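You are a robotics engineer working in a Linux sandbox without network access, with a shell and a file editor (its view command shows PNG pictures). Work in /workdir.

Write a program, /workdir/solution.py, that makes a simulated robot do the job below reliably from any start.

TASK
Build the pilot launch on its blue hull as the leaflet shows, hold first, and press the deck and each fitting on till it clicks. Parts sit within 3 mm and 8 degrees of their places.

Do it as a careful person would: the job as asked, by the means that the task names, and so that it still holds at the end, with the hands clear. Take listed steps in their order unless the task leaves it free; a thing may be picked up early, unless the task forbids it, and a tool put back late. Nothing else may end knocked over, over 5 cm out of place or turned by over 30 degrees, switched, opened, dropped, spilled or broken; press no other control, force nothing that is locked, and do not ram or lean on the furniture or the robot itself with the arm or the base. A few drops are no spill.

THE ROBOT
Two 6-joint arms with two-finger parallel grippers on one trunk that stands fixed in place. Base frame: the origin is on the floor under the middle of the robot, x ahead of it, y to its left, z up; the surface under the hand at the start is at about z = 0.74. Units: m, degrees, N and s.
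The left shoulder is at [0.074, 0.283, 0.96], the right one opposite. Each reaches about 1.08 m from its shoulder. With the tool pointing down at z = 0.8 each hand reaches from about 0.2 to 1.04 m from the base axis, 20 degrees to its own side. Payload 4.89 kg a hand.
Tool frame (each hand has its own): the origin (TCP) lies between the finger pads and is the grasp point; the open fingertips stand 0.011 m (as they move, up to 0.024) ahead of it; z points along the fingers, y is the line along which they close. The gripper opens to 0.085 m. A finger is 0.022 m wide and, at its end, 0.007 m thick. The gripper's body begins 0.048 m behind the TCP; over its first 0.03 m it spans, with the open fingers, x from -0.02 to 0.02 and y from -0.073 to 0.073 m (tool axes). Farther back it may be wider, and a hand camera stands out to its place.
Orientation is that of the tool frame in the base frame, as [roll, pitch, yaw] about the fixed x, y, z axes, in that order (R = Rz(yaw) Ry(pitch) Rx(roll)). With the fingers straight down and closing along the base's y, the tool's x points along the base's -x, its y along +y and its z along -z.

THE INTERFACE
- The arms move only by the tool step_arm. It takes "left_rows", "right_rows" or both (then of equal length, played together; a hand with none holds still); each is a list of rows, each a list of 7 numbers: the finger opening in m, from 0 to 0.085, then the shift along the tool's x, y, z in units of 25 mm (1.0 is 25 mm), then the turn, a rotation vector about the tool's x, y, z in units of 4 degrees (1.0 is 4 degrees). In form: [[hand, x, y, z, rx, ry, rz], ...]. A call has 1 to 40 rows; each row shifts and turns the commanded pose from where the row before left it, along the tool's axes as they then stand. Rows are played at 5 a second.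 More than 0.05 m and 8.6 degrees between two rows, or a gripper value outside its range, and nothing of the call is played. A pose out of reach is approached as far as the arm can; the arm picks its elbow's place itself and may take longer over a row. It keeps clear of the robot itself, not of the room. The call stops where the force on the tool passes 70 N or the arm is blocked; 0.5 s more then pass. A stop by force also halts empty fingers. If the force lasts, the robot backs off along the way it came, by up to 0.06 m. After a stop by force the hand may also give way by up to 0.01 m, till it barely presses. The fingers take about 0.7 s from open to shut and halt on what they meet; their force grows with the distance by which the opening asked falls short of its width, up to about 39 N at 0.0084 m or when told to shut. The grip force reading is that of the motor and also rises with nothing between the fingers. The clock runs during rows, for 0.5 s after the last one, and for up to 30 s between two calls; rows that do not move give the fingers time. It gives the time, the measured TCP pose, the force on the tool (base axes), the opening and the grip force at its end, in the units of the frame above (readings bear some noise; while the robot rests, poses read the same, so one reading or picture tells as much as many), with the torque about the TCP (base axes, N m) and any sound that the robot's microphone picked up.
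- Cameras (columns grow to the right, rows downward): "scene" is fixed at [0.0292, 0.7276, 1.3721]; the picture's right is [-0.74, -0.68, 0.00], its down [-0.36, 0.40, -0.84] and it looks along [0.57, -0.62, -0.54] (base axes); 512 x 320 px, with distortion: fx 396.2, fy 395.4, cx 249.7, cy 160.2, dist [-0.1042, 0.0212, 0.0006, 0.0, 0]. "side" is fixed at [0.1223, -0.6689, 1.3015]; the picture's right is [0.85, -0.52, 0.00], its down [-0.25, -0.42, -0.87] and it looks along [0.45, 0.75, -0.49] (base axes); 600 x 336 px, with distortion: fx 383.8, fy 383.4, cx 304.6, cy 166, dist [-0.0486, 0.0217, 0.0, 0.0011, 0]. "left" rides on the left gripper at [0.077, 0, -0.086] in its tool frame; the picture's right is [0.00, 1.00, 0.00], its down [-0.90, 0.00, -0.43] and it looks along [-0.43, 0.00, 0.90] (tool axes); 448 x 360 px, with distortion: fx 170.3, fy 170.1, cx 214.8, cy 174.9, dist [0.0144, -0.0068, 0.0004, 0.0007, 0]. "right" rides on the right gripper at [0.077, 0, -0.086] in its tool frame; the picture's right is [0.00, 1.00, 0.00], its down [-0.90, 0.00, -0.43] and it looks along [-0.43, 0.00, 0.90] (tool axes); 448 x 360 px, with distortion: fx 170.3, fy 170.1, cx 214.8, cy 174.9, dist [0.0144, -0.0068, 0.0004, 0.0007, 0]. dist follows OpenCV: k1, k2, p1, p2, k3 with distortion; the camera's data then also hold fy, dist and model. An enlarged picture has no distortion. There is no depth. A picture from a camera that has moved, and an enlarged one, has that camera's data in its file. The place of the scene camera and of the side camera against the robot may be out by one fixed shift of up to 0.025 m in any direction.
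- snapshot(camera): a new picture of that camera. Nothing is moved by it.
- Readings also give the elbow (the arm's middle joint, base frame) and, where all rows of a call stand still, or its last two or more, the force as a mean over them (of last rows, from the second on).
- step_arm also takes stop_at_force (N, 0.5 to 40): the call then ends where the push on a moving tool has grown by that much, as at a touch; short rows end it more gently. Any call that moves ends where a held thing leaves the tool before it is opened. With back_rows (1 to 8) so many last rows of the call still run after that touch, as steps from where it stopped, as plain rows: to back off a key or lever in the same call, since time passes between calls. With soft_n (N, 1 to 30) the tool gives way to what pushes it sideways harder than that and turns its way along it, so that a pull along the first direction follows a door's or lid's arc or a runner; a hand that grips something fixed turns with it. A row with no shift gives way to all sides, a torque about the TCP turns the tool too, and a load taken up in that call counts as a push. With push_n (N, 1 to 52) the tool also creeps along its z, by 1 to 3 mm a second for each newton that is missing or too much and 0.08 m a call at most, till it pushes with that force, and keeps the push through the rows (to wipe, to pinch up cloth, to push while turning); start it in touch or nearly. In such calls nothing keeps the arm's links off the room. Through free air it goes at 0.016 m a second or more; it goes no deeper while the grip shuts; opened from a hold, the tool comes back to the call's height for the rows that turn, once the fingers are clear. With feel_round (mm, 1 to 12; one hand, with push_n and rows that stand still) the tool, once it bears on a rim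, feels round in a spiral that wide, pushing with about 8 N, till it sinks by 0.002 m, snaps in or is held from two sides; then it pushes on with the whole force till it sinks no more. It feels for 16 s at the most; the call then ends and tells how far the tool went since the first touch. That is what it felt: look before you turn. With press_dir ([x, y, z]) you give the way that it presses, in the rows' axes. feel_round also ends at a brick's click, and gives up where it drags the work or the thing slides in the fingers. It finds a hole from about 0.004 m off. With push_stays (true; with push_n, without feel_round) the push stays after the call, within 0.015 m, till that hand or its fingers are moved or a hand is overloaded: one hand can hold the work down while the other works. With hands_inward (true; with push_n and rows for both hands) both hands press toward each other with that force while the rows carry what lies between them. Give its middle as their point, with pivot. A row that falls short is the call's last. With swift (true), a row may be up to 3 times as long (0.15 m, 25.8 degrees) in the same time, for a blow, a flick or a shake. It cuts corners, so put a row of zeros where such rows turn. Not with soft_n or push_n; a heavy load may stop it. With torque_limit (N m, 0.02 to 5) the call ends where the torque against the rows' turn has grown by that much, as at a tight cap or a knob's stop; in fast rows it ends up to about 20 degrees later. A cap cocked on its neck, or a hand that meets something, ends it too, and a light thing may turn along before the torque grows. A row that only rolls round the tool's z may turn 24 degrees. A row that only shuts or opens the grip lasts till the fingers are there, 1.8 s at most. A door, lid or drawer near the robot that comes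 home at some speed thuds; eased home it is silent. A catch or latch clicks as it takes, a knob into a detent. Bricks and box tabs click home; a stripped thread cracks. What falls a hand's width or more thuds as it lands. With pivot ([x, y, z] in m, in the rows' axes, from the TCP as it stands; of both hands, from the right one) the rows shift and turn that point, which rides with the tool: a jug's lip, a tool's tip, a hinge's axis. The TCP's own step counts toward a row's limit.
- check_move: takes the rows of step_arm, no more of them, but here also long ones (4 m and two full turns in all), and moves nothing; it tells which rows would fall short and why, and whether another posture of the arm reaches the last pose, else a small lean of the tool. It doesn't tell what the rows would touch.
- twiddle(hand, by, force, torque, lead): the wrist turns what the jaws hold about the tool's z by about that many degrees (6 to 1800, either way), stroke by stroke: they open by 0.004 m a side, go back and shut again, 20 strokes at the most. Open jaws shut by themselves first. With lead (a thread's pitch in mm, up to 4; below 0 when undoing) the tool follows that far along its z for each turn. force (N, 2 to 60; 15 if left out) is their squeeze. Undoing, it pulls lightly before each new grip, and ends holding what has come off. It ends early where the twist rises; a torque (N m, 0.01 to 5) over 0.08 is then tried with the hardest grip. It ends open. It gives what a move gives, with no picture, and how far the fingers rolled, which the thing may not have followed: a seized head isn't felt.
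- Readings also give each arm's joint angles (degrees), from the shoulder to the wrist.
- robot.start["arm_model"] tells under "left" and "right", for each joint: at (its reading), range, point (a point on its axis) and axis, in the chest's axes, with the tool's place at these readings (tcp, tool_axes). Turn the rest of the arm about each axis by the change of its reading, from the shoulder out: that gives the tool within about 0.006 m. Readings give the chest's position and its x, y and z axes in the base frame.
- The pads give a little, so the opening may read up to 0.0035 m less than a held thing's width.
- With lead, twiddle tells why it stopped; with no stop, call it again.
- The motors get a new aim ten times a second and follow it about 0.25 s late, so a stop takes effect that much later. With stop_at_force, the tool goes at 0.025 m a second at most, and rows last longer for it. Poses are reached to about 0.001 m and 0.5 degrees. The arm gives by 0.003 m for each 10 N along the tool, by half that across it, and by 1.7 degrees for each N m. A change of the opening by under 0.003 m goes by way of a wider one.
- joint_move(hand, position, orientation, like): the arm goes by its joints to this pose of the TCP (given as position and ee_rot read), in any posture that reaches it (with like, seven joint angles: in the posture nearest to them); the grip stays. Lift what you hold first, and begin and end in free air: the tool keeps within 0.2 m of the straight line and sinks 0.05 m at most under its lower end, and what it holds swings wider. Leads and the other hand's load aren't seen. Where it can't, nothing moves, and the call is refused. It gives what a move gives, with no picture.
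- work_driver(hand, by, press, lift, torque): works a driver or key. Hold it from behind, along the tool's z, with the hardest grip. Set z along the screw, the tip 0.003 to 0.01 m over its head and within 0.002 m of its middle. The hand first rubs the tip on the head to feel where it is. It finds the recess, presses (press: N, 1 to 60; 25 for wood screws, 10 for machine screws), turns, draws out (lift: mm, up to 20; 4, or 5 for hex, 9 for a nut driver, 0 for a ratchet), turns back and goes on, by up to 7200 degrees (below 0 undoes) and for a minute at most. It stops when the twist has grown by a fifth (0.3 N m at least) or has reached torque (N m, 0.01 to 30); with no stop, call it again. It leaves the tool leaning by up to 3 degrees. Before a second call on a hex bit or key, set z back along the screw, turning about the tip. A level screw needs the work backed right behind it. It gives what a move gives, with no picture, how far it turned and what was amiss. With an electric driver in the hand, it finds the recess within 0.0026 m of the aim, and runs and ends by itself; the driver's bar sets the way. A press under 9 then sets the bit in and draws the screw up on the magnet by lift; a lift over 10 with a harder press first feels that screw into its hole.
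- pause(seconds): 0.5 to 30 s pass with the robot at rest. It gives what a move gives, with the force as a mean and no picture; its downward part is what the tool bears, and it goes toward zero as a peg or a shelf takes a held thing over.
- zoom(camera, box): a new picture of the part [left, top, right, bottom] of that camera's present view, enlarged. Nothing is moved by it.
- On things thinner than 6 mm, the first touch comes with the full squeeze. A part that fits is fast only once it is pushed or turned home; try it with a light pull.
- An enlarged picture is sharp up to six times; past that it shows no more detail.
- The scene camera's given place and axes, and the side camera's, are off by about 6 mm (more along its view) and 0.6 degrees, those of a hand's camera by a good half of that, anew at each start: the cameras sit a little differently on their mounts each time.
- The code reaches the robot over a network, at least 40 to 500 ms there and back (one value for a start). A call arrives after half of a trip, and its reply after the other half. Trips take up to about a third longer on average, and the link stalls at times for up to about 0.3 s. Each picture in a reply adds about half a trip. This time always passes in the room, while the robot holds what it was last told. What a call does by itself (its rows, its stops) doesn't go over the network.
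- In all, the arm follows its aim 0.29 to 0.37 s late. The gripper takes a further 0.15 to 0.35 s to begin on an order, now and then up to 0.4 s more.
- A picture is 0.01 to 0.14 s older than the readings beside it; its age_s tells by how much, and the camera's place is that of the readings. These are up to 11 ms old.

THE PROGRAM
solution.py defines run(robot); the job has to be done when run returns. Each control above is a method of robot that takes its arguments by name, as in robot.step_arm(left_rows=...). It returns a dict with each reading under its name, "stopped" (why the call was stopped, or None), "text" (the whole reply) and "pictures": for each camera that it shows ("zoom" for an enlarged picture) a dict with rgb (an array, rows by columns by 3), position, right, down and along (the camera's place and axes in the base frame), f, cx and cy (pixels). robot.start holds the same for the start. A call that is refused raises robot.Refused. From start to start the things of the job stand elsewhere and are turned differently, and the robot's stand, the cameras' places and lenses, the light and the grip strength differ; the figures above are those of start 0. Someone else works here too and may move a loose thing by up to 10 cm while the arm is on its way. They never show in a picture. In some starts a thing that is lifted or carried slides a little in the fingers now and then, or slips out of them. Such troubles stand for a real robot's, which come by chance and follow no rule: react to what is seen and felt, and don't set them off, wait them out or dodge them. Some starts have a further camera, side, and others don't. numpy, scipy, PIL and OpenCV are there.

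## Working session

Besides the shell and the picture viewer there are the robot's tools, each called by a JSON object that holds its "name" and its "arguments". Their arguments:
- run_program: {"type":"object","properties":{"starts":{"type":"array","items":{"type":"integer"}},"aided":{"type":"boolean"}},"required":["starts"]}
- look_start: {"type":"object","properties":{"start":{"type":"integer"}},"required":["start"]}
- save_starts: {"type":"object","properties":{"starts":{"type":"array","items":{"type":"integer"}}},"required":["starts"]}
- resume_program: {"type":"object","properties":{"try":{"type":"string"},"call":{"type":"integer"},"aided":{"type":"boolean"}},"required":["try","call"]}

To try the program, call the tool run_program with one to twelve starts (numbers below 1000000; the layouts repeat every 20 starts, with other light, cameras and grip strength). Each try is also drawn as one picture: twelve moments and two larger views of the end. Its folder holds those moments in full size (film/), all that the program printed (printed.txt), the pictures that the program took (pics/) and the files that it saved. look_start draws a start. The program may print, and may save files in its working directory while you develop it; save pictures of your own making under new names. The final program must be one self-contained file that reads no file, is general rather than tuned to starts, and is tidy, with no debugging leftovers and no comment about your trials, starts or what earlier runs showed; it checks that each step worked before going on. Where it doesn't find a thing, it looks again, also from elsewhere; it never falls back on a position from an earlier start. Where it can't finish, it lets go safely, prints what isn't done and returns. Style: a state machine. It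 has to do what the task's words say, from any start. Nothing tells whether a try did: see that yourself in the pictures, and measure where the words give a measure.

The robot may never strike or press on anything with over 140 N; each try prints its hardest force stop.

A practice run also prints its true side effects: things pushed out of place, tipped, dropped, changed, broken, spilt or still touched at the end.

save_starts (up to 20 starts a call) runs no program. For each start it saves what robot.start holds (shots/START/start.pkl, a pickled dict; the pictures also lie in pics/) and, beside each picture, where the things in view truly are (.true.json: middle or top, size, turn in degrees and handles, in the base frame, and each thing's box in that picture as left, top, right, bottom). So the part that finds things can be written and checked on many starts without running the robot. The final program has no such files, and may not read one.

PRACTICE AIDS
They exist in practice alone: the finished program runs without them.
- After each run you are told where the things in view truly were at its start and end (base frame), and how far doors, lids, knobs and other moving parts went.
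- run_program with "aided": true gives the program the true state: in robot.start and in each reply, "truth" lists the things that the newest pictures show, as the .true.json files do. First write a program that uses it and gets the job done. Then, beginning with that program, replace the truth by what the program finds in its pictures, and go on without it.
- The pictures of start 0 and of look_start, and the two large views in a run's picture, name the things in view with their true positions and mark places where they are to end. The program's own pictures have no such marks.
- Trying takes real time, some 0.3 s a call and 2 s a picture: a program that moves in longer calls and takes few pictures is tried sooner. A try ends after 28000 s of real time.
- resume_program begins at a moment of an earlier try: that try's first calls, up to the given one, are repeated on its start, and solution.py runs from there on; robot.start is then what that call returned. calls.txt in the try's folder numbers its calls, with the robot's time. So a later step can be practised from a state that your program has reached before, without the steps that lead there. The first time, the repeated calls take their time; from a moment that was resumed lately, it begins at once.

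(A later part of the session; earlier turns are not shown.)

```bash
cd /workdir && ls && wc -l src/*.py && cat mk.sh && cat src/a_head.py src/b_shape.py src/c_parts.py
```

```text
base.py
body.py
cal.pkl
cal.py
cal2.pkl
dev
e1.py
ed.py
extra.pkl
fit1.py
fit2.py
fit3.py
fit4.py
fit5.py
fit6.py
fit7.py
geofit.py
hull0.pkl
hull1.pkl
leaf.pkl
leaf.py
lib.py
mk.sh
mont.py
mounts0.pkl
ortho.py
pics
plantest.py
pops.py
pops2.py
rec.py
rect.py
runs
shots
solution.py
src
src_015
start0
summ.py
t1.py
t10.py
t11.py
t12.py
t13.py
t14.py
t15.py
t16.py
t17.py
t18.py
t2.py
t3.py
t4.py
t5.py
t6.py
t7.py
t8.py
t9.py
tb.py
tones.pkl
tones.py
   85 src/a_head.py
  116 src/b_shape.py
  118 src/c_parts.py
  115 src/d_view.py
  193 src/e_arm.py
   80 src/f_hull.py
   81 src/g_tone.py
  101 src/h_room.py
  196 src/i_find.py
  129 src/j_fit.py
  203 src/k_plan.py
  463 src/z_main.py
 1880 total
#!/bin/sh
cd /workdir
if [ "$1" = final ]; then cat src/*.py > solution.py; else cat src/*.py dev/log.py > solution.py; fi
python3 -c "import ast;ast.parse(open('solution.py').read())" && wc -l solution.py
"""Builds the pilot launch: finds hull and parts with the hand cameras, then fits the parts in the leaflet's order."""
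import copy
from collections import Counter
from dataclasses import dataclass, field
from functools import lru_cache
from itertools import product
from operator import itemgetter

import cv2
import numpy as np
from scipy import ndimage
from scipy.spatial import ConvexHull
from scipy.spatial.transform import Rotation

MM = 0.001
TABLE = 0.74
HANDS = ("left", "right")
UP = np.array([0.0, 0.0, 1.0])


# ---------------------------------------------------------------- poses

def turn(vector):
    """Rotation matrix of a rotation vector in degrees."""
    return cv2.Rodrigues(np.radians(np.asarray(vector, float)))[0]


def turn_of(matrix):
    return Rotation.from_matrix(matrix).as_rotvec(degrees=True)


def pose(position=(0, 0, 0), rotation=None, yaw=0.0):
    out = np.eye(4)
    out[:3, :3] = turn([0, 0, yaw]) if rotation is None else rotation
    out[:3, 3] = position
    return out


def inverse(frame):
    return pose(-frame[:3, :3].T @ frame[:3, 3], frame[:3, :3].T)


def carry(frame, points):
    return np.asarray(points) @ frame[:3, :3].T + frame[:3, 3]


def shifted(frame, shift):
    return pose(frame[:3, 3] + shift, frame[:3, :3])


def turned_about(frame, point, vector):
    return pose(point, turn(vector)) @ pose(-point) @ frame


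def twist(vector):
    """Pose of a shift in m followed by a rotation vector in degrees."""
    return pose(vector[:3], turn(vector[3:]))


def yaw_of(frame):
    return np.degrees(np.arctan2(frame[1, 0], frame[0, 0]))


def wrap(angle, period=360.0):
    return (angle + period / 2) % period - period / 2


def unit(vectors):
    return vectors / np.maximum(np.linalg.norm(vectors, axis=-1, keepdims=True), 1e-12)


def apart(a, b):
    """Distance and angle between two poses."""
    return np.linalg.norm(a[:3, 3] - b[:3, 3]), np.linalg.norm(turn_of(a[:3, :3].T @ b[:3, :3]))


def lattice(*halves):
    """Whole steps along each axis, up to so many either way."""
    return np.indices(2 * np.array(halves) + 1).reshape(len(halves), -1).T - halves


def box_corners(low, high):
    return np.array([(x, y, z) for x in (low[0], high[0]) for y in (low[1], high[1]) for z in (low[2], high[2])])


# ---------------------------------------------------------------- shapes

class Solid:
    """A convex body of one colour, given by its corners in mm."""

    def __init__(self, corners, tone, fillet=0.0):
        self.corners = np.asarray(corners, float) * MM
        self.tone, self.fillet = tone, fillet * MM
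        self.mesh = ConvexHull(self.corners)
        self.planes = np.unique(self.mesh.equations.round(7), axis=0)

    def edge_samples(self, spacing):
        """Rows of point, direction, both face normals, length and fillet along every edge."""
        rows = []
        normals = self.mesh.equations[:, :3]
        for face, neighbours in enumerate(self.mesh.neighbors):
            for k, other in enumerate(neighbours):
                if other < face or normals[face] @ normals[other] > 0.9999:
                    continue
                a, b = self.corners[np.delete(self.mesh.simplices[face], k)]
                length = np.linalg.norm(b - a)
                count = max(1, round(length / spacing))
                fillet = self.fillet if normals[face] @ normals[other] < 0.2 else 0.0
                for share in (np.arange(count) + 0.5) / count:
                    rows.append([*(a + share * (b - a)), *((b - a) / length), *normals[face], *normals[other],
                                 length / count, fillet])
        return np.array(rows)

    def skin_samples(self, spacing):
        """Evenly strewn points of the surface and their normals."""
        triangles = self.corners[self.mesh.simplices]
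        sides = triangles[:, 1:] - triangles[:, :1]
        areas = np.cumsum(np.linalg.norm(np.cross(sides[:, 0], sides[:, 1]), axis=1) / 2)
        count = max(4, int(areas[-1] / spacing ** 2))
        faces = np.searchsorted(areas, (np.arange(count) + 0.5) / count * areas[-1])
        shares = np.outer(np.arange(1, count + 1), [0.754878, 0.569840]) % 1
        shares = np.where(shares.sum(1, keepdims=True) > 1, 1 - shares, shares)
        points = triangles[faces, 0] + np.einsum("nk,nkd->nd", shares, sides[faces])
        return points, self.mesh.equations[faces, :3]

    def hides(self, points, eye):
        """Whether this body stands between each point and the eye."""
        rays = unit(eye - points)
        depth = (points + 0.5 * MM * rays) @ self.planes[:, :3].T + self.planes[:, 3] + 0.03 * MM
        slope = rays @ self.planes[:, :3].T
        cross = -depth / np.where(np.abs(slope) < 1e-9, 1e-9, slope)
        enter = np.where(slope < -1e-9, cross, 0.0).max(1).clip(0)
        leave = np.where(slope >= -1e-9, cross, np.inf).min(1)
        return enter < np.minimum(leave, np.linalg.norm(eye - points, axis=1) - 0.025)


def block(length, width, bottom, top, tone, x=0.0, y=0.0, fillet=0.0, chamfer=0.0):
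    levels = [(bottom, 0.0), (top, chamfer)] + ([(top - chamfer, 0.0)] if chamfer else [])
    return Solid([(x + i * (length / 2 - inset), y + j * (width / 2 - inset), z)
                  for z, inset in levels for i in (-1, 1) for j in (-1, 1)], tone, fillet)


def turned(profile, tone, x=0.0, y=0.0, z=0.0, axis="z", fillet=0.0):
    """A body of revolution from (radius, place along the axis) pairs."""
    angles = np.linspace(0, 2 * np.pi, 32, endpoint=False)
    points = np.array([(r * np.cos(a), r * np.sin(a), h) for r, h in profile for a in angles])
    order = {"z": [0, 1, 2], "y": [0, 2, 1], "x": [2, 0, 1]}[axis]
    return Solid(points[:, order] + (x, y, z), tone, fillet)


def peg(radius, bottom, top, x=0.0, y=0.0, chamfer=1.0):
    return turned([(radius, bottom), (radius, top - chamfer), (radius - chamfer, top)], "grey", x, y)


class Shape:
    """Solids in one frame, with the sample points that pictures are compared with."""

    def __init__(self, solids, spacing=1.5, creases=True):
        self.solids, self.creases = solids, creases
        edges = [solid.edge_samples(spacing * MM) for solid in solids]
        self.edge_owner = np.concatenate([np.full(len(rows), k) for k, rows in enumerate(edges)])
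        self.edges = np.vstack(edges)
        skins = [solid.skin_samples(1.5 * spacing * MM) for solid in solids]
        self.skin_owner = np.concatenate([np.full(len(points), k) for k, (points, _) in enumerate(skins)])
        self.skin = np.vstack([points for points, _ in skins])
        self.skin_normal = np.vstack([normals for _, normals in skins])
        self.corners = np.vstack([solid.corners for solid in self.solids])
        self.low, self.high = self.corners.min(0), self.corners.max(0)
        self.middle = (self.low + self.high) / 2
        self.radius = np.linalg.norm(self.corners - self.middle, axis=1).max()

    def hides(self, points, eye, owners=None):
        hidden = np.zeros(len(points), bool)
        if not (np.linalg.norm(np.cross(unit(points - eye), self.middle - eye), axis=1) < self.radius).any():
            return hidden
        for k, solid in enumerate(self.solids):
            test = ~hidden if owners is None else ~hidden & (owners != k)
            if test.any():
                hidden[test] = solid.hides(points[test], eye)
        return hidden

    def outline(self, eye):
        """Points, directions and lengths of the contours and sharp creases seen from the eye."""
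        point, first, second = self.edges[:, :3], self.edges[:, 6:9], self.edges[:, 9:12]
        facing_first = ((eye - point) * first).sum(1) > 0
        facing_second = ((eye - point) * second).sum(1) > 0
        contour = facing_first != facing_second
        crease = facing_first & facing_second & ((first * second).sum(1) < 0.75) & self.creases
        index = np.flatnonzero(contour | crease)
        index = index[~self.hides(point[index], eye, self.edge_owner[index])]
        rows = self.edges[index]
        bisector = rows[:, 6:9] + rows[:, 9:12]
        outward = unit(np.cross(rows[:, 3:6], eye - rows[:, :3]))
        outward *= np.sign((outward * bisector).sum(1))[:, None]
        outward = np.where(contour[index, None], outward, unit(bisector))
        return rows[:, :3] + rows[:, 13:] * (outward - bisector), rows[:, 3:6], rows[:, 12]

    def face(self, eye):
        """Numbers of the surface points seen from the eye."""
        index = np.flatnonzero((unit(eye - self.skin) * self.skin_normal).sum(1) > 0.25)
        return index[~self.hides(self.skin[index], eye, self.skin_owner[index])]


# ---------------------------------------------------------------- the kit, in mm, x towards the bow

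@dataclass(eq=False)
class Grip:
    """Where fingers take a part: closing direction (0 is across), width, place along x, band of heights."""
    angle: float
    width: float
    low: float
    high: float
    x: float = 0.0


@dataclass(eq=False)
class Kind:
    """A kind of part: shape, seats on the hull, the yaw after which it looks the same (0 if round), grips.

    A part that can't always be pressed on the middle of its top has ledges: x, opening and height of the fingertips.
    """
    name: str
    shape: Shape
    seats: list
    period: float
    grips: list
    clicks: bool = True
    ledges: list = None


def both_sides(make):
    return [make(side) for side in (-1, 1)]


KIT = [
    Kind("trim weight", Shape([block(18, 34, 0, 16, "lead", fillet=1)]),
         [(78, 0, 36)], 180, [Grip(0, 34, 7.5, 16), Grip(90, 18, 7.5, 16)], clicks=False),
    Kind("battery", Shape([block(56, 30, 0, 20, "green", fillet=4)]),
         [(29, 0, 36)], 180, [Grip(0, 30, 8, 17), Grip(90, 56, 8, 17)], clicks=False),
    Kind("motor", Shape([block(28, 24, 0, 20, "steel", fillet=4), block(4, 24, 0, 20, "red", x=16, fillet=1.5),
                         block(4, 21, 0, 20, "steel", x=-16, fillet=1.5),
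                         turned([(3.8, -27), (3.8, -18)], "brass", z=11, axis="x")]),
         [(-29, 0, 36)], 360, [Grip(0, 24, 8, 17)], clicks=False),
    Kind("servo", Shape([block(26, 14, 0, 22, "blue", fillet=0.8), turned([(6.5, 25), (6.5, 27)], "white")]),
         [(-77, 0, 36)], 180, [Grip(0, 14, 8.5, 22), Grip(90, 26, 8.5, 22)], clicks=False),
    Kind("deck", Shape([block(202, 88, 0, 10, "plank", fillet=2), block(82, 48, 10, 16, "grey", x=40, chamfer=1.4),
                        block(40, 38, 10, 30, "white", x=-40, fillet=1.5), peg(6, 30, 37, x=-40),
                        block(10, 20, 10, 16, "grey", x=-84, chamfer=1.4)], spacing=2.5),
         [(0, 0, 70)], 360, [Grip(90, 40, 13, 30, x=-40), Grip(0, 38, 13, 30, x=-34)],
         ledges=[(6, 0, 16), (-66, 54, 10)]),
    Kind("bollard", Shape([turned([(6.5, 0), (6.5, 16)], "dark"), turned([(8, 16), (8, 18), (6, 20)], "dark")]),
         [(x, y, 70) for x in (-147, 125) for y in (-35, 35)], 0, [Grip(0, 16, 4, 19)]),
    Kind("winch", Shape([block(20, 30, 0, 10.5, "dark", fillet=0.8),
                         *both_sides(lambda side: block(16, 3, 10.5, 26, "dark", y=13.5 * side, fillet=0.8)),
                         turned([(5.1, -12), (5.1, 12)], "brass", z=17.5, axis="y")]),
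         [(152, 0, 70)], 180, [Grip(0, 30, 4, 24), Grip(90, 20, 3, 10)], ledges=[(0, 20, 26)]),
    Kind("towing post", Shape([turned([(10, 0), (10, 9), (7.5, 12.6)], "brass"),
                               turned([(7.5, 12.6), (7.5, 21)], "brass"),
                               turned([(7.5, 21), (10, 23.5), (10, 25), (8, 26)], "brass")]),
         [(-127, 0, 70)], 0, [Grip(0, 20, 3, 25)]),
    Kind("life raft", Shape([block(15.5, 26, 0, 11, "dark", fillet=0.8),
                             turned([(9, -16), (9, 16)], "white", z=17, axis="y", fillet=1),
                             *both_sides(lambda side: turned([(9.2, -0.8), (9.2, 0.8)], "orange", y=8 * side, z=17,
                                                             axis="y"))]),
         [(-84, 0, 80)], 180, [Grip(0, 32, 7, 24), Grip(90, 18, 7, 20)]),
    Kind("cabin", Shape([block(88, 54, 0, 26, "white", fillet=2), block(46, 40, 26, 32, "grey", x=12, chamfer=1.4),
                         peg(3, 26, 33, x=-31)], spacing=2),
         [(40, 0, 80)], 360, [Grip(0, 54, 8, 25, x) for x in (0, 22, -22)], ledges=[(0, 0, 32), (-36, 30, 26)]),
    Kind("smoke stack", Shape([turned([(13, 0), (13, 16.5)], "red"), turned([(13, 16.5), (13, 22)], "white"),
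                               turned([(13, 22), (13, 26)], "red"), turned([(13, 26), (13, 34)], "dark")]),
         [(-40, 0, 100)], 0, [Grip(0, 26, 8, 32)]),
    Kind("vent", Shape([turned([(6.5, 0), (6.5, 13)], "green"),
                        turned([(6.5, 13), (9, 15), (9, 18), (5.2, 21)], "green")]),
         [(9, 0, 106)], 0, [Grip(0, 18, 4, 19)]),
    Kind("wheelhouse", Shape([block(52, 46, 0, 27, "orange", fillet=2), block(47, 41, 27, 33, "grey", chamfer=1.4),
                              *[block(0.4, 12, 13, 23, "glass", x=26, y=y) for y in (-14, 0, 14)],
                              *[block(12, 0.4, 13, 23, "glass", x=x, y=y) for x in (2, 16) for y in (-23, 23)]]),
         [(52, 0, 106)], 360, [Grip(0, 46, 6, 26), Grip(90, 52, 8, 26)]),
    Kind("roof", Shape([block(56, 50, 0, 10, "white", fillet=1.5), peg(3, 10, 17, x=-14), peg(4.5, 10, 17, x=14),
                        block(5, 44, 7, 9, "dark", x=30.5)]),
         [(52, 0, 133)], 360, [Grip(0, 50, 2, 10, x) for x in (0, 12, -12)], ledges=[(0, 32, 10), (6, 32, 10)]),
    Kind("radar dome", Shape([turned([(9.8, 0), (11, 6)], "white"), turned([(11, 6), (11, 8)], "blue"),
                              turned([(11, 8), (11, 12), (9, 16), (5, 18)], "white")]),
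         [(66, 0, 143)], 0, [Grip(0, 22, 2.5, 13)]),
    Kind("mast", Shape([turned([(7.5, 0), (7.5, 16)], "yellow"), turned([(2.9, 16), (2.9, 57)], "yellow"),
                        turned([(4.25, 36), (4.25, 41)], "red"), turned([(4.25, 46), (4.25, 51)], "white")]),
         [(38, 0, 143)], 0, [Grip(0, 15, 3, 16)]),
]

HALF_BEAM = [(-165, 52.1), (-150, 54.1), (-130, 56.3), (-120, 57.2), (-100, 58.5), (-80, 59.5), (-60, 60.1),
             (0, 60.3), (60, 60.2), (70, 59.7), (80, 58.9), (90, 57.4), (100, 55.1), (110, 52.3), (120, 48.9),
             (130, 44.7), (140, 40.0), (150, 34.7), (160, 28.5), (170, 21.3), (180, 13.3), (194.6, 0.6)]


def hull_pieces(levels, tone):
    """Stern, bow and both sides round the open hold. Each level has a height and a share of the length and beam."""
    def rim(aft, fore, sides):
        xs = [aft, *[x for x, _ in HALF_BEAM if aft < x < fore], fore]
        return [(x + (length - 1) * (x - np.clip(x, -98, 98)), side * beam * np.interp(x, *np.transpose(HALF_BEAM)), z)
                for x in xs for side in sides for z, length, beam in levels]

    def flank(side):
        return Solid(rim(-98, 98, [side]) + [(x, 41 * side, z) for x in (-98, 98) for z, _, _ in levels], tone)

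    return [Solid(rim(-165, -98, (-1, 1)), tone), Solid(rim(98, 194.6, (-1, 1)), tone), *both_sides(flank)]


STUDS = [block(14, 24, 70, 76, "grey", x=152, chamfer=1.4), peg(4.4, 70, 77, x=-127),
         *[peg(2.9, 70, 77, x, y) for x in (-147, 125) for y in (-35, 35)]]
HULL_MARKS = Shape([Solid([(x, side * y, z) for x, y in HALF_BEAM for side in (-1, 1) for z in (69.98, 70)], "mint"),
                    block(196, 82, 70, 76, "grey", chamfer=1.4), *STUDS], creases=False)
HULL = Shape([*hull_pieces([(69.9, 1, 1), (70, 1, 1)], "mint"), *STUDS,
              *hull_pieces([(16, 0.6, 0.8), (69.9, 1.04, 1.05)], "navy"), block(196, 82, 16, 42.5, "hold"),
              *both_sides(lambda side: block(196, 2, 42, 76, "hold", y=40 * side)),
              *both_sides(lambda side: block(2, 82, 42, 76, "hold", x=97 * side)),
              block(320, 136, 0, 10, "plank", x=7), *[block(14, 136, 10, 36, "dark", x=x) for x in (-137, 0, 95)]],
             spacing=2)
```

```bash
cd /workdir && cat src/d_view.py src/e_arm.py src/f_hull.py src/g_tone.py
```

```text
# ---------------------------------------------------------------- pictures

CAMERA = pose((0.077, 0, -0.086), np.column_stack([(0, 1, 0), unit(np.array([-0.9028, 0, -0.43])),
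                                                    unit(np.array([-0.43, 0, 0.9028]))]))


class View:
    """An enlarged picture of a hand camera, with the camera's place and the known bodies that it may show."""

    def __init__(self, picture, tool, mount, bodies=()):
        self.tool, self.frame, self.bodies = tool, tool @ CAMERA @ mount, list(bodies)
        self.f, self.centre = picture["f"], np.array([picture["cx"], picture["cy"]])
        self.rgb = np.asarray(picture["rgb"])
        self.size = np.array(self.rgb.shape[1::-1])
        root = np.sqrt(self.rgb.astype(np.float32) + 12)
        self.smooth = cv2.GaussianBlur(root / root.mean(), (0, 0), 0.9)

    @property
    def eye(self):
        return self.frame[:3, 3]

    def project(self, points):
        local = (np.asarray(points) - self.eye) @ self.frame[:3, :3]
        return self.centre + self.f * local[..., :2] / np.maximum(local[..., 2:], 1e-3)

    def on_level(self, pixels, height):
        """Where the rays through these pixels meet a level plane."""
        local = (np.asarray(pixels, float) - self.centre) / self.f
        rays = local @ self.frame[:3, :2].T + self.frame[:3, 2]
        return self.eye + rays * (height - self.eye[2]) / np.minimum(rays[..., 2:], -1e-3)

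    def inside(self, pixels, margin=2):
        return ((pixels >= margin) & (pixels <= self.size - 1 - margin)).all(-1)

    def shows(self, points, margin=2):
        shown = self.inside(self.project(points), margin)
        for shape, frame in self.bodies:
            if shown.any():
                back = inverse(frame)
                shown[shown] = ~shape.hides(carry(back, points[shown]), carry(back, self.eye))
        return shown

    def paint(self):
        """The depth and the tone of the known bodies at each pixel; the bare table is left infinitely deep."""
        depths, tones = np.full(self.size[::-1], np.inf, np.float32), np.zeros(self.size[::-1], np.uint8)
        for shape, frame in self.bodies:
            camera = inverse(frame) @ self.frame
            for solid in shape.solids:
                corners = carry(frame, solid.corners)
                planes = solid.planes[solid.planes @ camera[:, 3] > 0] @ camera
                if ((corners - self.eye) @ self.frame[:3, 2]).min() < 0.01 or not len(planes):
                    continue
                border = cv2.convexHull(self.project(corners).round().astype(np.int32))
                rows, columns = np.nonzero(cv2.fillConvexPoly(np.zeros_like(tones), border, 1))
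                slopes = (np.column_stack([columns, rows]) - self.centre) / self.f @ planes[:, :2].T + planes[:, 2]
                depth = (planes[:, 3] / np.maximum(-slopes, 1e-6)).max(1)
                nearer = depth < depths[rows, columns]
                pixels = rows[nearer], columns[nearer]
                depths[pixels], tones[pixels] = depth[nearer], TONE_NUMBER[solid.tone]
        return depths, tones

    def outline(self, shape, frame):
        """The shape's visible edge points, their pixels, the normals there and the lengths in pixels."""
        points, directions, lengths = shape.outline(carry(inverse(frame), self.eye))
        points, directions = carry(frame, points), directions @ frame[:3, :3].T
        keep = self.shows(points)
        points, directions, lengths = points[keep], directions[keep], lengths[keep]
        pixels = self.project(points)
        steps = self.project(points + directions * lengths[:, None]) - pixels
        return points, pixels, unit(steps) @ np.array([[0, -1.0], [1.0, 0]]), np.linalg.norm(steps, axis=1)

    def edge_offsets(self, pixels, normals, reach):
        """Offset along each normal to the most likely edge within reach pixels, and how clear that edge is."""
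        half = int(2.5 * reach) + 3
        steps = np.arange(-half, half + 1.0)
        line = pixels[:, None] + steps[None, :, None] * normals[:, None]
        sideways = normals[:, None, ::-1] * (1.5, -1.5)
        profile = sum(cv2.remap(self.smooth, (line + k * sideways).astype(np.float32), None, cv2.INTER_LINEAR,
                                borderMode=cv2.BORDER_REPLICATE) for k in (-1, 0, 1)) / 3
        slope = np.linalg.norm(profile[:, 2:] - profile[:, :-2], axis=2) / 2
        before, here, after = slope[:, :-2], slope[:, 1:-1], slope[:, 2:]
        place = steps[2:-2] + (0.5 * (before - after) / np.minimum(before - 2 * here + after, -1e-9)).clip(-1, 1)
        clear = ((here >= before) & (here > after)) * here ** 2 / (here ** 2 + 0.03 ** 2)
        best = (clear * np.sqrt(here) * np.exp(-0.5 * (place / reach) ** 2)).argmax(1)
        rows = np.arange(len(pixels))
        return place[rows, best], clear[rows, best]

    def measure(self, shape, frame, reach):
        """Edge points, how their pixel offsets change as they move, these offsets, their clearness and lengths."""
        points, pixels, normals, lengths = self.outline(shape, frame)
        if not len(points):
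            return points, points, lengths, lengths, lengths
        offsets, clear = self.edge_offsets(pixels, normals, reach)
        depth = (points - self.eye) @ self.frame[:3, 2]
        local = np.column_stack([self.f * normals, -((pixels - self.centre) * normals).sum(1)])
        return points, local @ self.frame[:3, :3].T / depth[:, None], offsets, clear, lengths


def leverage(points, pulls, frame):
    """How the offsets of edge points change with a twist about the frame's axes."""
    axes = frame[:3, :3]
    return np.hstack([pulls @ axes, np.radians(np.cross(points - frame[:3, 3], pulls) @ axes)])


def robust_step(rows, offsets, weights, scale, spread, so_far):
    """Least-squares step that discounts outliers and keeps the total change within its likely spread."""
    step = np.zeros(rows.shape[1])
    for width in (2.0, 1.4, 1.0, 0.7, 0.7):
        trust = weights / (1 + ((offsets - rows @ step) / (width * scale)) ** 2) ** 2
        scaled = rows * spread
        normal = scaled.T @ (scaled * trust[:, None]) + np.eye(len(spread))
        step = spread * np.linalg.solve(normal, scaled.T @ (trust * offsets) - so_far / spread)
    return step




# ---------------------------------------------------------------- the arms

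OPEN = 0.085
DOWN = np.diag([-1.0, 1.0, -1.0])
STIFFNESS = np.array([6700.0, 6700.0, 2300.0])


def fingertip(gap):
    """How far the fingertips stand ahead of the TCP at this opening."""
    return 0.011 + 0.0571 * (np.sqrt(1 - (0.635 - (OPEN - gap) / 0.1142) ** 2) - 0.772)


@lru_cache(maxsize=None)
def gripper_shape(gap_mm):
    tip, half = fingertip(gap_mm * MM) / MM, gap_mm / 2
    limbs = [[(tip, 11, half, half + 7), (tip - 38, 11, half, half + 7.5)],
             [(tip - 6, 6, half + 5, half + 12), (tip - 12, 7.5, half + 5, half + 13.5),
              (tip - 38, 7.5, half, half + 17)],
             [(tip - 37, 14, half, half + 18), (tip - 45, 14, half - 2, half + 31), (-78, 14, 5, 62 + half / 4)],
             [(tip - 37, 14, half, half + 14), (tip - 45, 20, half - 2, half + 16), (-78, 20, 5, 30)]]
    fingers = [Solid([(i * x, side * y, z) for z, x, *across in limb for i in (-1, 1) for y in across], "any")
               for limb in limbs for side in (-1, 1)]
    return Shape([*fingers, block(40, 76, -105, -48, "any"), block(80, 140, -300, -78, "any"),
                  block(154, 40, -125, -82, "any", x=23)], spacing=20)


def gripper(gap):
    return gripper_shape(round(gap / MM))


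def tool_at(position, yaw=0.0, lean=0.0):
    """Tool pointing down, its camera looking towards yaw, its fingers leaning that way."""
    return pose(position, turn([0, 0, yaw]) @ turn([0, -lean, 0]) @ DOWN)


def over(tool, height):
    """The tool pose raised by this height in the plane of its pads."""
    closing = tool[:3, 1]
    return shifted(tool, height * unit(UP - closing * closing[2]))


def tilt_and_yaw(frame):
    axis = np.cross(-UP, frame[:3, 2])
    tilt = unit(axis) * np.degrees(np.arccos(np.clip(-frame[2, 2], -1, 1)))
    return tilt, yaw_of(turn(-tilt) @ frame[:3, :3] @ DOWN)


class Arm:
    """One arm with its hand and camera. It keeps the commanded pose, the last readings and a tally of clicks."""

    def __init__(self, robot, hand):
        self.robot, self.hand = robot, hand
        self.side = 1 if hand == "left" else -1
        self.base = np.add(robot.start["chest position"], robot.start["arm_model"][hand]["point"][0])
        self.rest = tool_at(self.base + (0.40, 0.20 * self.side, 0.12))
        lens = robot.start["pictures"][hand]
        self.focal, self.centre = lens["f"], np.array([lens["cx"], lens["cy"]])
        self.size = np.array(lens["rgb"].shape[1::-1])
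        self.mount, self.tint = np.eye(4), None
        self.clicks = self.pops = 0
        self.read(robot.start)
        self.aim, self.opening = self.tool, OPEN

    def read(self, reply):
        hand = self.hand
        axes = Rotation.from_euler("xyz", reply[f"{hand}_ee_rot"], degrees=True).as_matrix()
        self.tool = pose(reply[f"{hand}_position"], axes)
        self.gap = reply[f"{hand}_finger_gap"]
        self.force = np.array(reply.get(f"{hand}_mean force") or reply[f"{hand}_contact_force"])
        self.stopped = reply.get("stopped")
        self.listen(reply)

    def listen(self, reply):
        sounds = str(reply.get("heard"))
        self.clicks += sounds.count("snap")
        self.pops += sounds.count("pop")

    def bearing(self, wrist):
        """Direction of the arm's plane when the wrist is at this point."""
        x, y = wrist[:2] - self.base[:2]
        return np.degrees(np.arctan2(y, x) + self.side * np.arcsin(0.134 / max(np.hypot(x, y), 0.2)))

    def roll(self, frame):
        wrist = carry(frame, (0, 0, -0.242))
        return wrap(tilt_and_yaw(frame)[1] - self.bearing(wrist))

    def wrist_joints(self, frame):
        """The wrist's two corners at this tool pose, and the level axes along and across the arm's plane."""
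        wrist = carry(frame, (0, 0, -0.242))
        outward, sideways, _ = turn([0, 0, self.bearing(wrist)]).T
        return wrist, wrist - 0.1 * unit(np.cross(frame[:3, 2], sideways)), outward, sideways

    def forearm(self, frame):
        """Points under the wrist and the near half of the forearm at this tool pose."""
        wrist, corner, outward, sideways = self.wrist_joints(frame)
        end = corner + 0.134 * self.side * sideways
        joints = [wrist, corner, end, end - 0.3 * outward]
        line = np.vstack([np.linspace(a, b, 8) for a, b in zip(joints, joints[1:])])
        return np.vstack([line + 0.055 * (way - UP) for way in (outward, -outward, sideways, -sideways)])

    def slack(self, frame):
        """How much reach is to spare at this tool pose; below zero the arm can't take it."""
        wrist, corner, outward, _ = self.wrist_joints(frame)
        stretch = np.hypot((corner - self.base) @ outward, corner[2] - self.base[2])
        cramped = min(wrist[0] - 0.26, (frame[:3, 3] - self.base) @ outward - 0.24)
        return min(0.805 - stretch, cramped, 0.005 * (165 - abs(self.roll(frame))))

    def leg(self, start, end, stride):
        """Poses along a straight line; the wrist rolls the way that keeps it off its stops."""
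        (tilt_a, _), (tilt_b, _) = tilt_and_yaw(start), tilt_and_yaw(end)
        roll_a, roll_b = self.roll(start), self.roll(end)

        def between(share):
            position = start[:3, 3] + share * (end[:3, 3] - start[:3, 3])
            tilt = turn(tilt_a + share * (tilt_b - tilt_a))
            yaw = roll_a + share * (roll_b - roll_a) + self.bearing(position + 0.242 * tilt[:, 2])
            return pose(position, tilt @ turn([0, 0, yaw]) @ DOWN)

        count = max(1, int(np.ceil(apart(start, end)[0] / stride)))
        while True:
            poses = [between(share) for share in np.linspace(0, 1, count + 1)]
            if all(apart(a, b)[1] < 8.2 for a, b in zip(poses, poses[1:])):
                return poses[1:]
            count += 1

    def rows(self, start, poses):
        steps = [inverse(a) @ b for a, b in zip([start, *poses], poses)]
        return [[float(v) for v in (self.opening, *step[:3, 3] / 0.025, *turn_of(step[:3, :3]) / 4)]
                for step in steps]

    def trim(self):
        """Goes by the measured pose from here on. A turn within the wrist's play is left as it is."""
        within_play = apart(self.aim, self.tool)[1] < 0.5
        self.aim = pose(self.tool[:3, 3], (self.aim if within_play else self.tool)[:3, :3])

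    def play(self, poses, **options):
        """Plays one row for each pose; tells whether all were played."""
        for first in range(0, len(poses), 40):
            part = poses[first:first + 40]
            self.read(self.robot.step_arm(**{f"{self.hand}_rows": self.rows(self.aim, part)}, **options))
            self.aim = part[-1]
            if self.stopped:
                self.trim()
                return False
        return True

    def path(self, targets, stride):
        poses = [self.aim]
        for target in targets:
            poses += self.leg(poses[-1], target, stride)
        return poses[1:]

    def follow(self, poses):
        """Goes along these poses through free air and comes to rest; tells whether it arrived."""
        arrived = self.play(poses + poses[-1:] * 2)
        distance, angle = apart(self.tool, self.aim)
        self.trim()
        return arrived and distance < 0.012 and angle < 4

    def move(self, target, stride=0.045):
        return self.follow(self.path([target], stride))

    def rise(self, height):
        return self.move(over(self.aim, height), 0.012)

    def lower(self, target, heights, stride, force):
        """Comes down through these heights over the target; tells whether it got there without meeting this force."""
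        self.trim()
        poses = self.path([over(target, height) for height in heights], stride)
        return self.play(poses + poses[-1:], stop_at_force=force)

    def bear(self, force):
        """One small step towards bearing down with this force, giving way to a clear push from the side."""
        excess = self.force - force * UP
        excess[:2] *= np.linalg.norm(excess[:2]) > 1.5
        self.play([shifted(self.aim, (excess / STIFFNESS).clip(-MM, 3 * MM if force < 1 else MM))] * 3)

    def set_fingers(self, opening):
        self.opening = float(np.clip(opening, 0, OPEN))
        self.play([self.aim] * 2)

    def look(self, points, bodies=()):
        """The most enlarged picture that holds these points."""
        local = carry(inverse(self.tool @ CAMERA @ self.mount), points)
        pixels = self.centre + self.focal * local[:, :2] / np.maximum(local[:, 2:], 0.02)
        low, high = pixels.min(0).clip(0, self.size), pixels.max(0).clip(0, self.size)
        extent = self.size * np.clip(((high - low) / self.size).max(), 1 / 6, 1)
        corner = ((low + high - extent) / 2).clip(0, self.size - extent)
        reply = self.robot.zoom(camera=self.hand, box=[int(round(v)) for v in (*corner, *(corner + extent))])
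        self.listen(reply)
        return View(reply["pictures"]["zoom"], self.tool, self.mount, [(gripper(self.gap), self.tool), *bodies])


# ---------------------------------------------------------------- finding the hull

def greenness(rgb):
    red, green, blue = np.moveaxis(np.log(rgb.astype(np.float32) + 15), -1, 0)
    return green - 0.75 * red - 0.25 * blue


def spot_hull(views):
    """Rough pose of the hull from its green top in wide pictures, or None."""
    cell = 0.004
    xs, ys = np.arange(0.3, 1.1, cell), np.arange(-0.6, 0.6, cell)
    grid = np.stack([*np.meshgrid(xs, ys, indexing="ij"), np.full((len(xs), len(ys)), TABLE + 0.07)], -1)
    votes = np.zeros(grid.shape[:2], np.float32)
    for view in views:
        green = greenness(cv2.GaussianBlur(view.rgb, (0, 0), 0.8))
        green = np.tanh((green - np.median(green[:len(green) // 2]) - 0.17) / 0.05)
        votes += (cv2.remap(green, view.project(grid).astype(np.float32), None, cv2.INTER_LINEAR)
                  * view.shows(grid.reshape(-1, 3)).reshape(votes.shape))
    span = np.arange(-54, 55) * cell / MM
    patch = np.stack(np.meshgrid(span, span, indexing="ij"), -1)
    best, found = 0.15 * len(views), None
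    for yaw in range(-180, 180, 3):
        x, y = np.moveaxis(patch @ turn([0, 0, yaw])[:2, :2], -1, 0)
        top = (np.abs(y) < np.interp(x, *np.transpose(HALF_BEAM), left=0, right=0)) & ((abs(x) > 98) | (abs(y) > 41))
        match = cv2.filter2D(votes, -1, (top / top.sum()).astype(np.float32), borderType=cv2.BORDER_CONSTANT)
        i, j = np.unravel_index(match.argmax(), match.shape)
        if match[i, j] > best:
            best, found = match[i, j], pose((xs[i], ys[j], TABLE), yaw=yaw)
    return found


def stance(arm, eye, yaw, lean=0.0):
    """Tool pose that brings the camera to this point, or as near to it as the arm reaches."""
    frame = tool_at((0, 0, 0), yaw, lean)
    frame = shifted(frame, eye - carry(frame, CAMERA[:3, 3]))
    home = arm.base + (0.55, 0, 0) - frame[:3, 3]
    for share in np.arange(0, 1, 0.02):
        drawn_in = shifted(frame, share * home * (1, 1, 0))
        if arm.slack(drawn_in) > 0.003:
            break
    return drawn_in


HULL_LOOKS = [((-0.06, 0.04, 0.35), 0, 0), ((-0.01, 0.10, 0.31), -90, 0), ((-0.20, 0.04, 0.24), 0, 25),
              ((-0.01, 0.05, 0.26), 0, -20), ((-0.01, -0.02, 0.33), 90, 0)]
HULL_ENDS = [box_corners((0.085, -0.062, 0.07), (0.20, 0.062, 0.077)),
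             box_corners((-0.175, -0.064, 0.07), (-0.08, 0.064, 0.077))]


def green_edges(view):
    """The view with only the borders of the hull's green left to see."""
    red, green, blue = np.moveaxis(cv2.GaussianBlur(view.rgb.astype(np.float32), (0, 0), 0.9), -1, 0)
    excess = green - 0.75 * red - 0.25 * blue
    view = copy.copy(view)
    view.smooth = np.repeat(0.25 * np.clip(excess / max(np.percentile(excess, 90), 5), 0, 1.2)[..., None], 3, -1)
    return view


def calibrate(albums, hull):
    """Fits the hull's pose and each camera's seat on its mount; also gives the least share of edges met."""
    albums = [[green_edges(view) for view in views] for views in albums]
    spread = np.array([0.01, 0.01, 0.002, 1e-4, 1e-4, 3] + ([0.004] * 3 + [0.5] * 3) * len(albums))
    total = np.zeros(len(spread))
    for reach in (7, 6, 4, 3, 2, 1.4, 1, 0.7, 0.7):
        frame = hull @ twist(total[:6])
        table = []
        for number, views in enumerate(albums, 1):
            columns = slice(6 * number, 6 * number + 6)
            for view in views:
                view.frame = view.tool @ CAMERA @ twist(total[columns])
                points, pulls, offsets, clear, lengths = view.measure(HULL_MARKS, frame, 2.5 * reach)
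                rows = np.zeros((len(points), len(spread)))
                rows[:, :6], rows[:, columns] = leverage(points, pulls, frame), -leverage(points, pulls, view.frame)
                table.append((rows, offsets, clear * lengths / 10, np.full(len(points), number)))
        rows, offsets, weights, numbers = map(np.concatenate, zip(*table))
        total += robust_step(rows, offsets, weights, 2 * reach, spread, total)
    met = min(np.mean(np.abs(offsets[numbers == number + 1]) < 1.2) for number in range(len(albums)))
    return hull @ twist(total[:6]), [twist(part) for part in total[6:].reshape(-1, 6)], met


# ---------------------------------------------------------------- colours

# Each tone: its tolerance in tint, and a chain of (redness, blueness, brightness) against the bare table.
TONES = {
    "wood": (0.035, [(0, 0, 0.05), (0, 0, -0.1), (0.01, 0, -0.5)]),
    "plank": (0.03, [(0.07, -0.1, -0.1), (0.11, -0.19, -0.2), (0.1, -0.15, -0.55)]),
    "dark": (0.045, [(-0.04, 0.07, -1.8), (-0.08, 0.15, -1.0), (-0.11, 0.22, -0.75), (-0.11, 0.22, -0.25)]),
    "glass": (0.08, [(-0.08, 0.15, -0.3), (0.05, 0.05, -0.8), (0.0, 0.05, -1.5)]),
    "lead": (0.04, [(-0.05, 0.1, -1.2), (-0.11, 0.21, -0.6), (-0.13, 0.25, -0.05)]),
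    "grey": (0.04, [(-0.1, 0.19, -0.5), (-0.13, 0.23, 0.1)]),
    "white": (0.04, [(-0.06, 0.12, -0.35), (-0.1, 0.17, 0.25), (-0.1, 0.17, 0.6)]),
    "steel": (0.045, [(-0.04, 0.07, -0.9), (-0.1, 0.17, -0.2), (-0.12, 0.2, 0.6)]),
    "red": (0.1, [(0.25, 0.15, 0.0), (0.5, 0.08, -0.5), (0.95, 0.02, -0.8), (0.25, 0.08, -0.9)]),
    "orange": (0.07, [(0.2, 0.15, 0.05), (0.5, -0.1, -0.3), (0.85, -0.7, -0.6), (0.65, -0.35, -0.8)]),
    "brass": (0.06, [(-0.02, -0.15, 0.45), (0.1, -0.5, 0.1), (0.15, -0.55, -0.4), (0.26, -0.85, -0.8),
                     (0.1, -0.3, -0.85)]),
    "yellow": (0.08, [(0.05, -0.35, 0.0), (0.1, -0.8, -0.25), (0.1, -1.3, -0.4), (0.12, -0.8, -0.65)]),
    "green": (0.09, [(-0.25, 0.1, 0.25), (-0.5, -0.06, -0.15), (-0.9, -0.28, -0.55), (-0.45, -0.15, -0.95)]),
    "blue": (0.09, [(-0.14, 0.42, -0.15), (-0.3, 0.72, -0.3), (-0.2, 0.6, -1.0), (-0.1, 0.35, -0.9)]),
    "mint": (0.045, [(-0.31, 0.08, 0.2), (-0.34, 0.06, -0.25), (-0.28, 0.04, -0.8)]),
    "navy": (0.07, [(-0.02, 0.1, -1.8), (-0.08, 0.35, -1.1), (-0.08, 0.2, -0.5)]),
    "hold": (0.04, [(-0.1, 0.17, -0.7), (-0.14, 0.21, -0.2), (-0.14, 0.21, 0.4)]),
    "any": (9.0, [(0, 0, -2.0), (0, 0, 0.8)]),
}
TONE_NUMBER = {name: number for number, name in enumerate(TONES)}
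PALETTE_LOW, PALETTE_STEP, PALETTE_SIZE = np.array([-1.1, -1.4, -2.0]), np.array([0.02, 0.025, 0.1]), (112, 96, 28)


def tone_table():
    """How well each colour of the palette passes for each tone, from 0 to 255."""
    palette = (np.indices(PALETTE_SIZE).reshape(3, -1).T * PALETTE_STEP + PALETTE_LOW).astype(np.float32)
    table = []
    for tolerance, chain in TONES.values():
        scale = np.array([tolerance, tolerance, 0.12], np.float32)
        colours, links = palette / scale, np.array(chain, np.float32) / scale
        nearest = np.inf
        for a, b in zip(links, links[1:]):
            share = ((colours - a) @ (b - a) / ((b - a) @ (b - a))).clip(0, 1)
            miss = colours - a - share[:, None] * (b - a)
            nearest = np.minimum(nearest, np.einsum("nk,nk->n", miss, miss))
        table.append((255 / (1 + (nearest / 4) ** 2)).astype(np.uint8))
    return np.array(table)


TONE_TABLE = tone_table()


def log_colours(rgb):
    """Redness, blueness and brightness of each pixel on log scales."""
    red, green, blue = np.moveaxis(np.log(cv2.GaussianBlur(rgb.astype(np.float32), (0, 0), 0.7) + 12), -1, 0)
    return np.dstack([red - green, blue - green, (red + green + blue) / 3])


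def wood_tint(views):
    """The commonest tint in one camera's pictures of the table."""
    tints = np.vstack([log_colours(view.rgb)[::3, ::3, :2].reshape(-1, 2) for view in views])
    counts, reds, blues = np.histogram2d(*tints.T, [np.arange(-0.1, 0.4, 0.005), np.arange(-0.6, 0.0, 0.005)])
    i, j = np.unravel_index(ndimage.gaussian_filter(counts, 4).argmax(), counts.shape)
    return np.array([reds[i], blues[j]], np.float32) + 0.0025


def against_wood(rgb, tint):
    """Log colours less the table's tint and the brightness of the bare table nearby."""
    colours = log_colours(rgb)
    colours[..., :2] -= tint
    coarse = colours[::4, ::4]
    wood = np.exp(-0.5 * ((coarse[..., 0] / 0.025) ** 2 + (coarse[..., 1] / 0.04) ** 2))
    light = np.full(wood.shape, np.percentile(coarse[..., 2], 70), np.float32)
    for width in (30, 8):
        weight = wood * np.exp(-0.5 * ((coarse[..., 2] - light) / 0.4) ** 2)
        light += (cv2.GaussianBlur(weight * (coarse[..., 2] - light), (0, 0), width)
                  / (cv2.GaussianBlur(weight, (0, 0), width) + 0.02))
    colours[..., 2] -= cv2.resize(light, colours.shape[1::-1])
    return colours


def palette_numbers(rgb, tint):
    steps = np.round((against_wood(rgb, tint) - PALETTE_LOW) / PALETTE_STEP).astype(np.int32)
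    return np.ravel_multi_index(tuple(np.moveaxis(steps, -1, 0)), PALETTE_SIZE, mode="clip").astype(np.int32)
```

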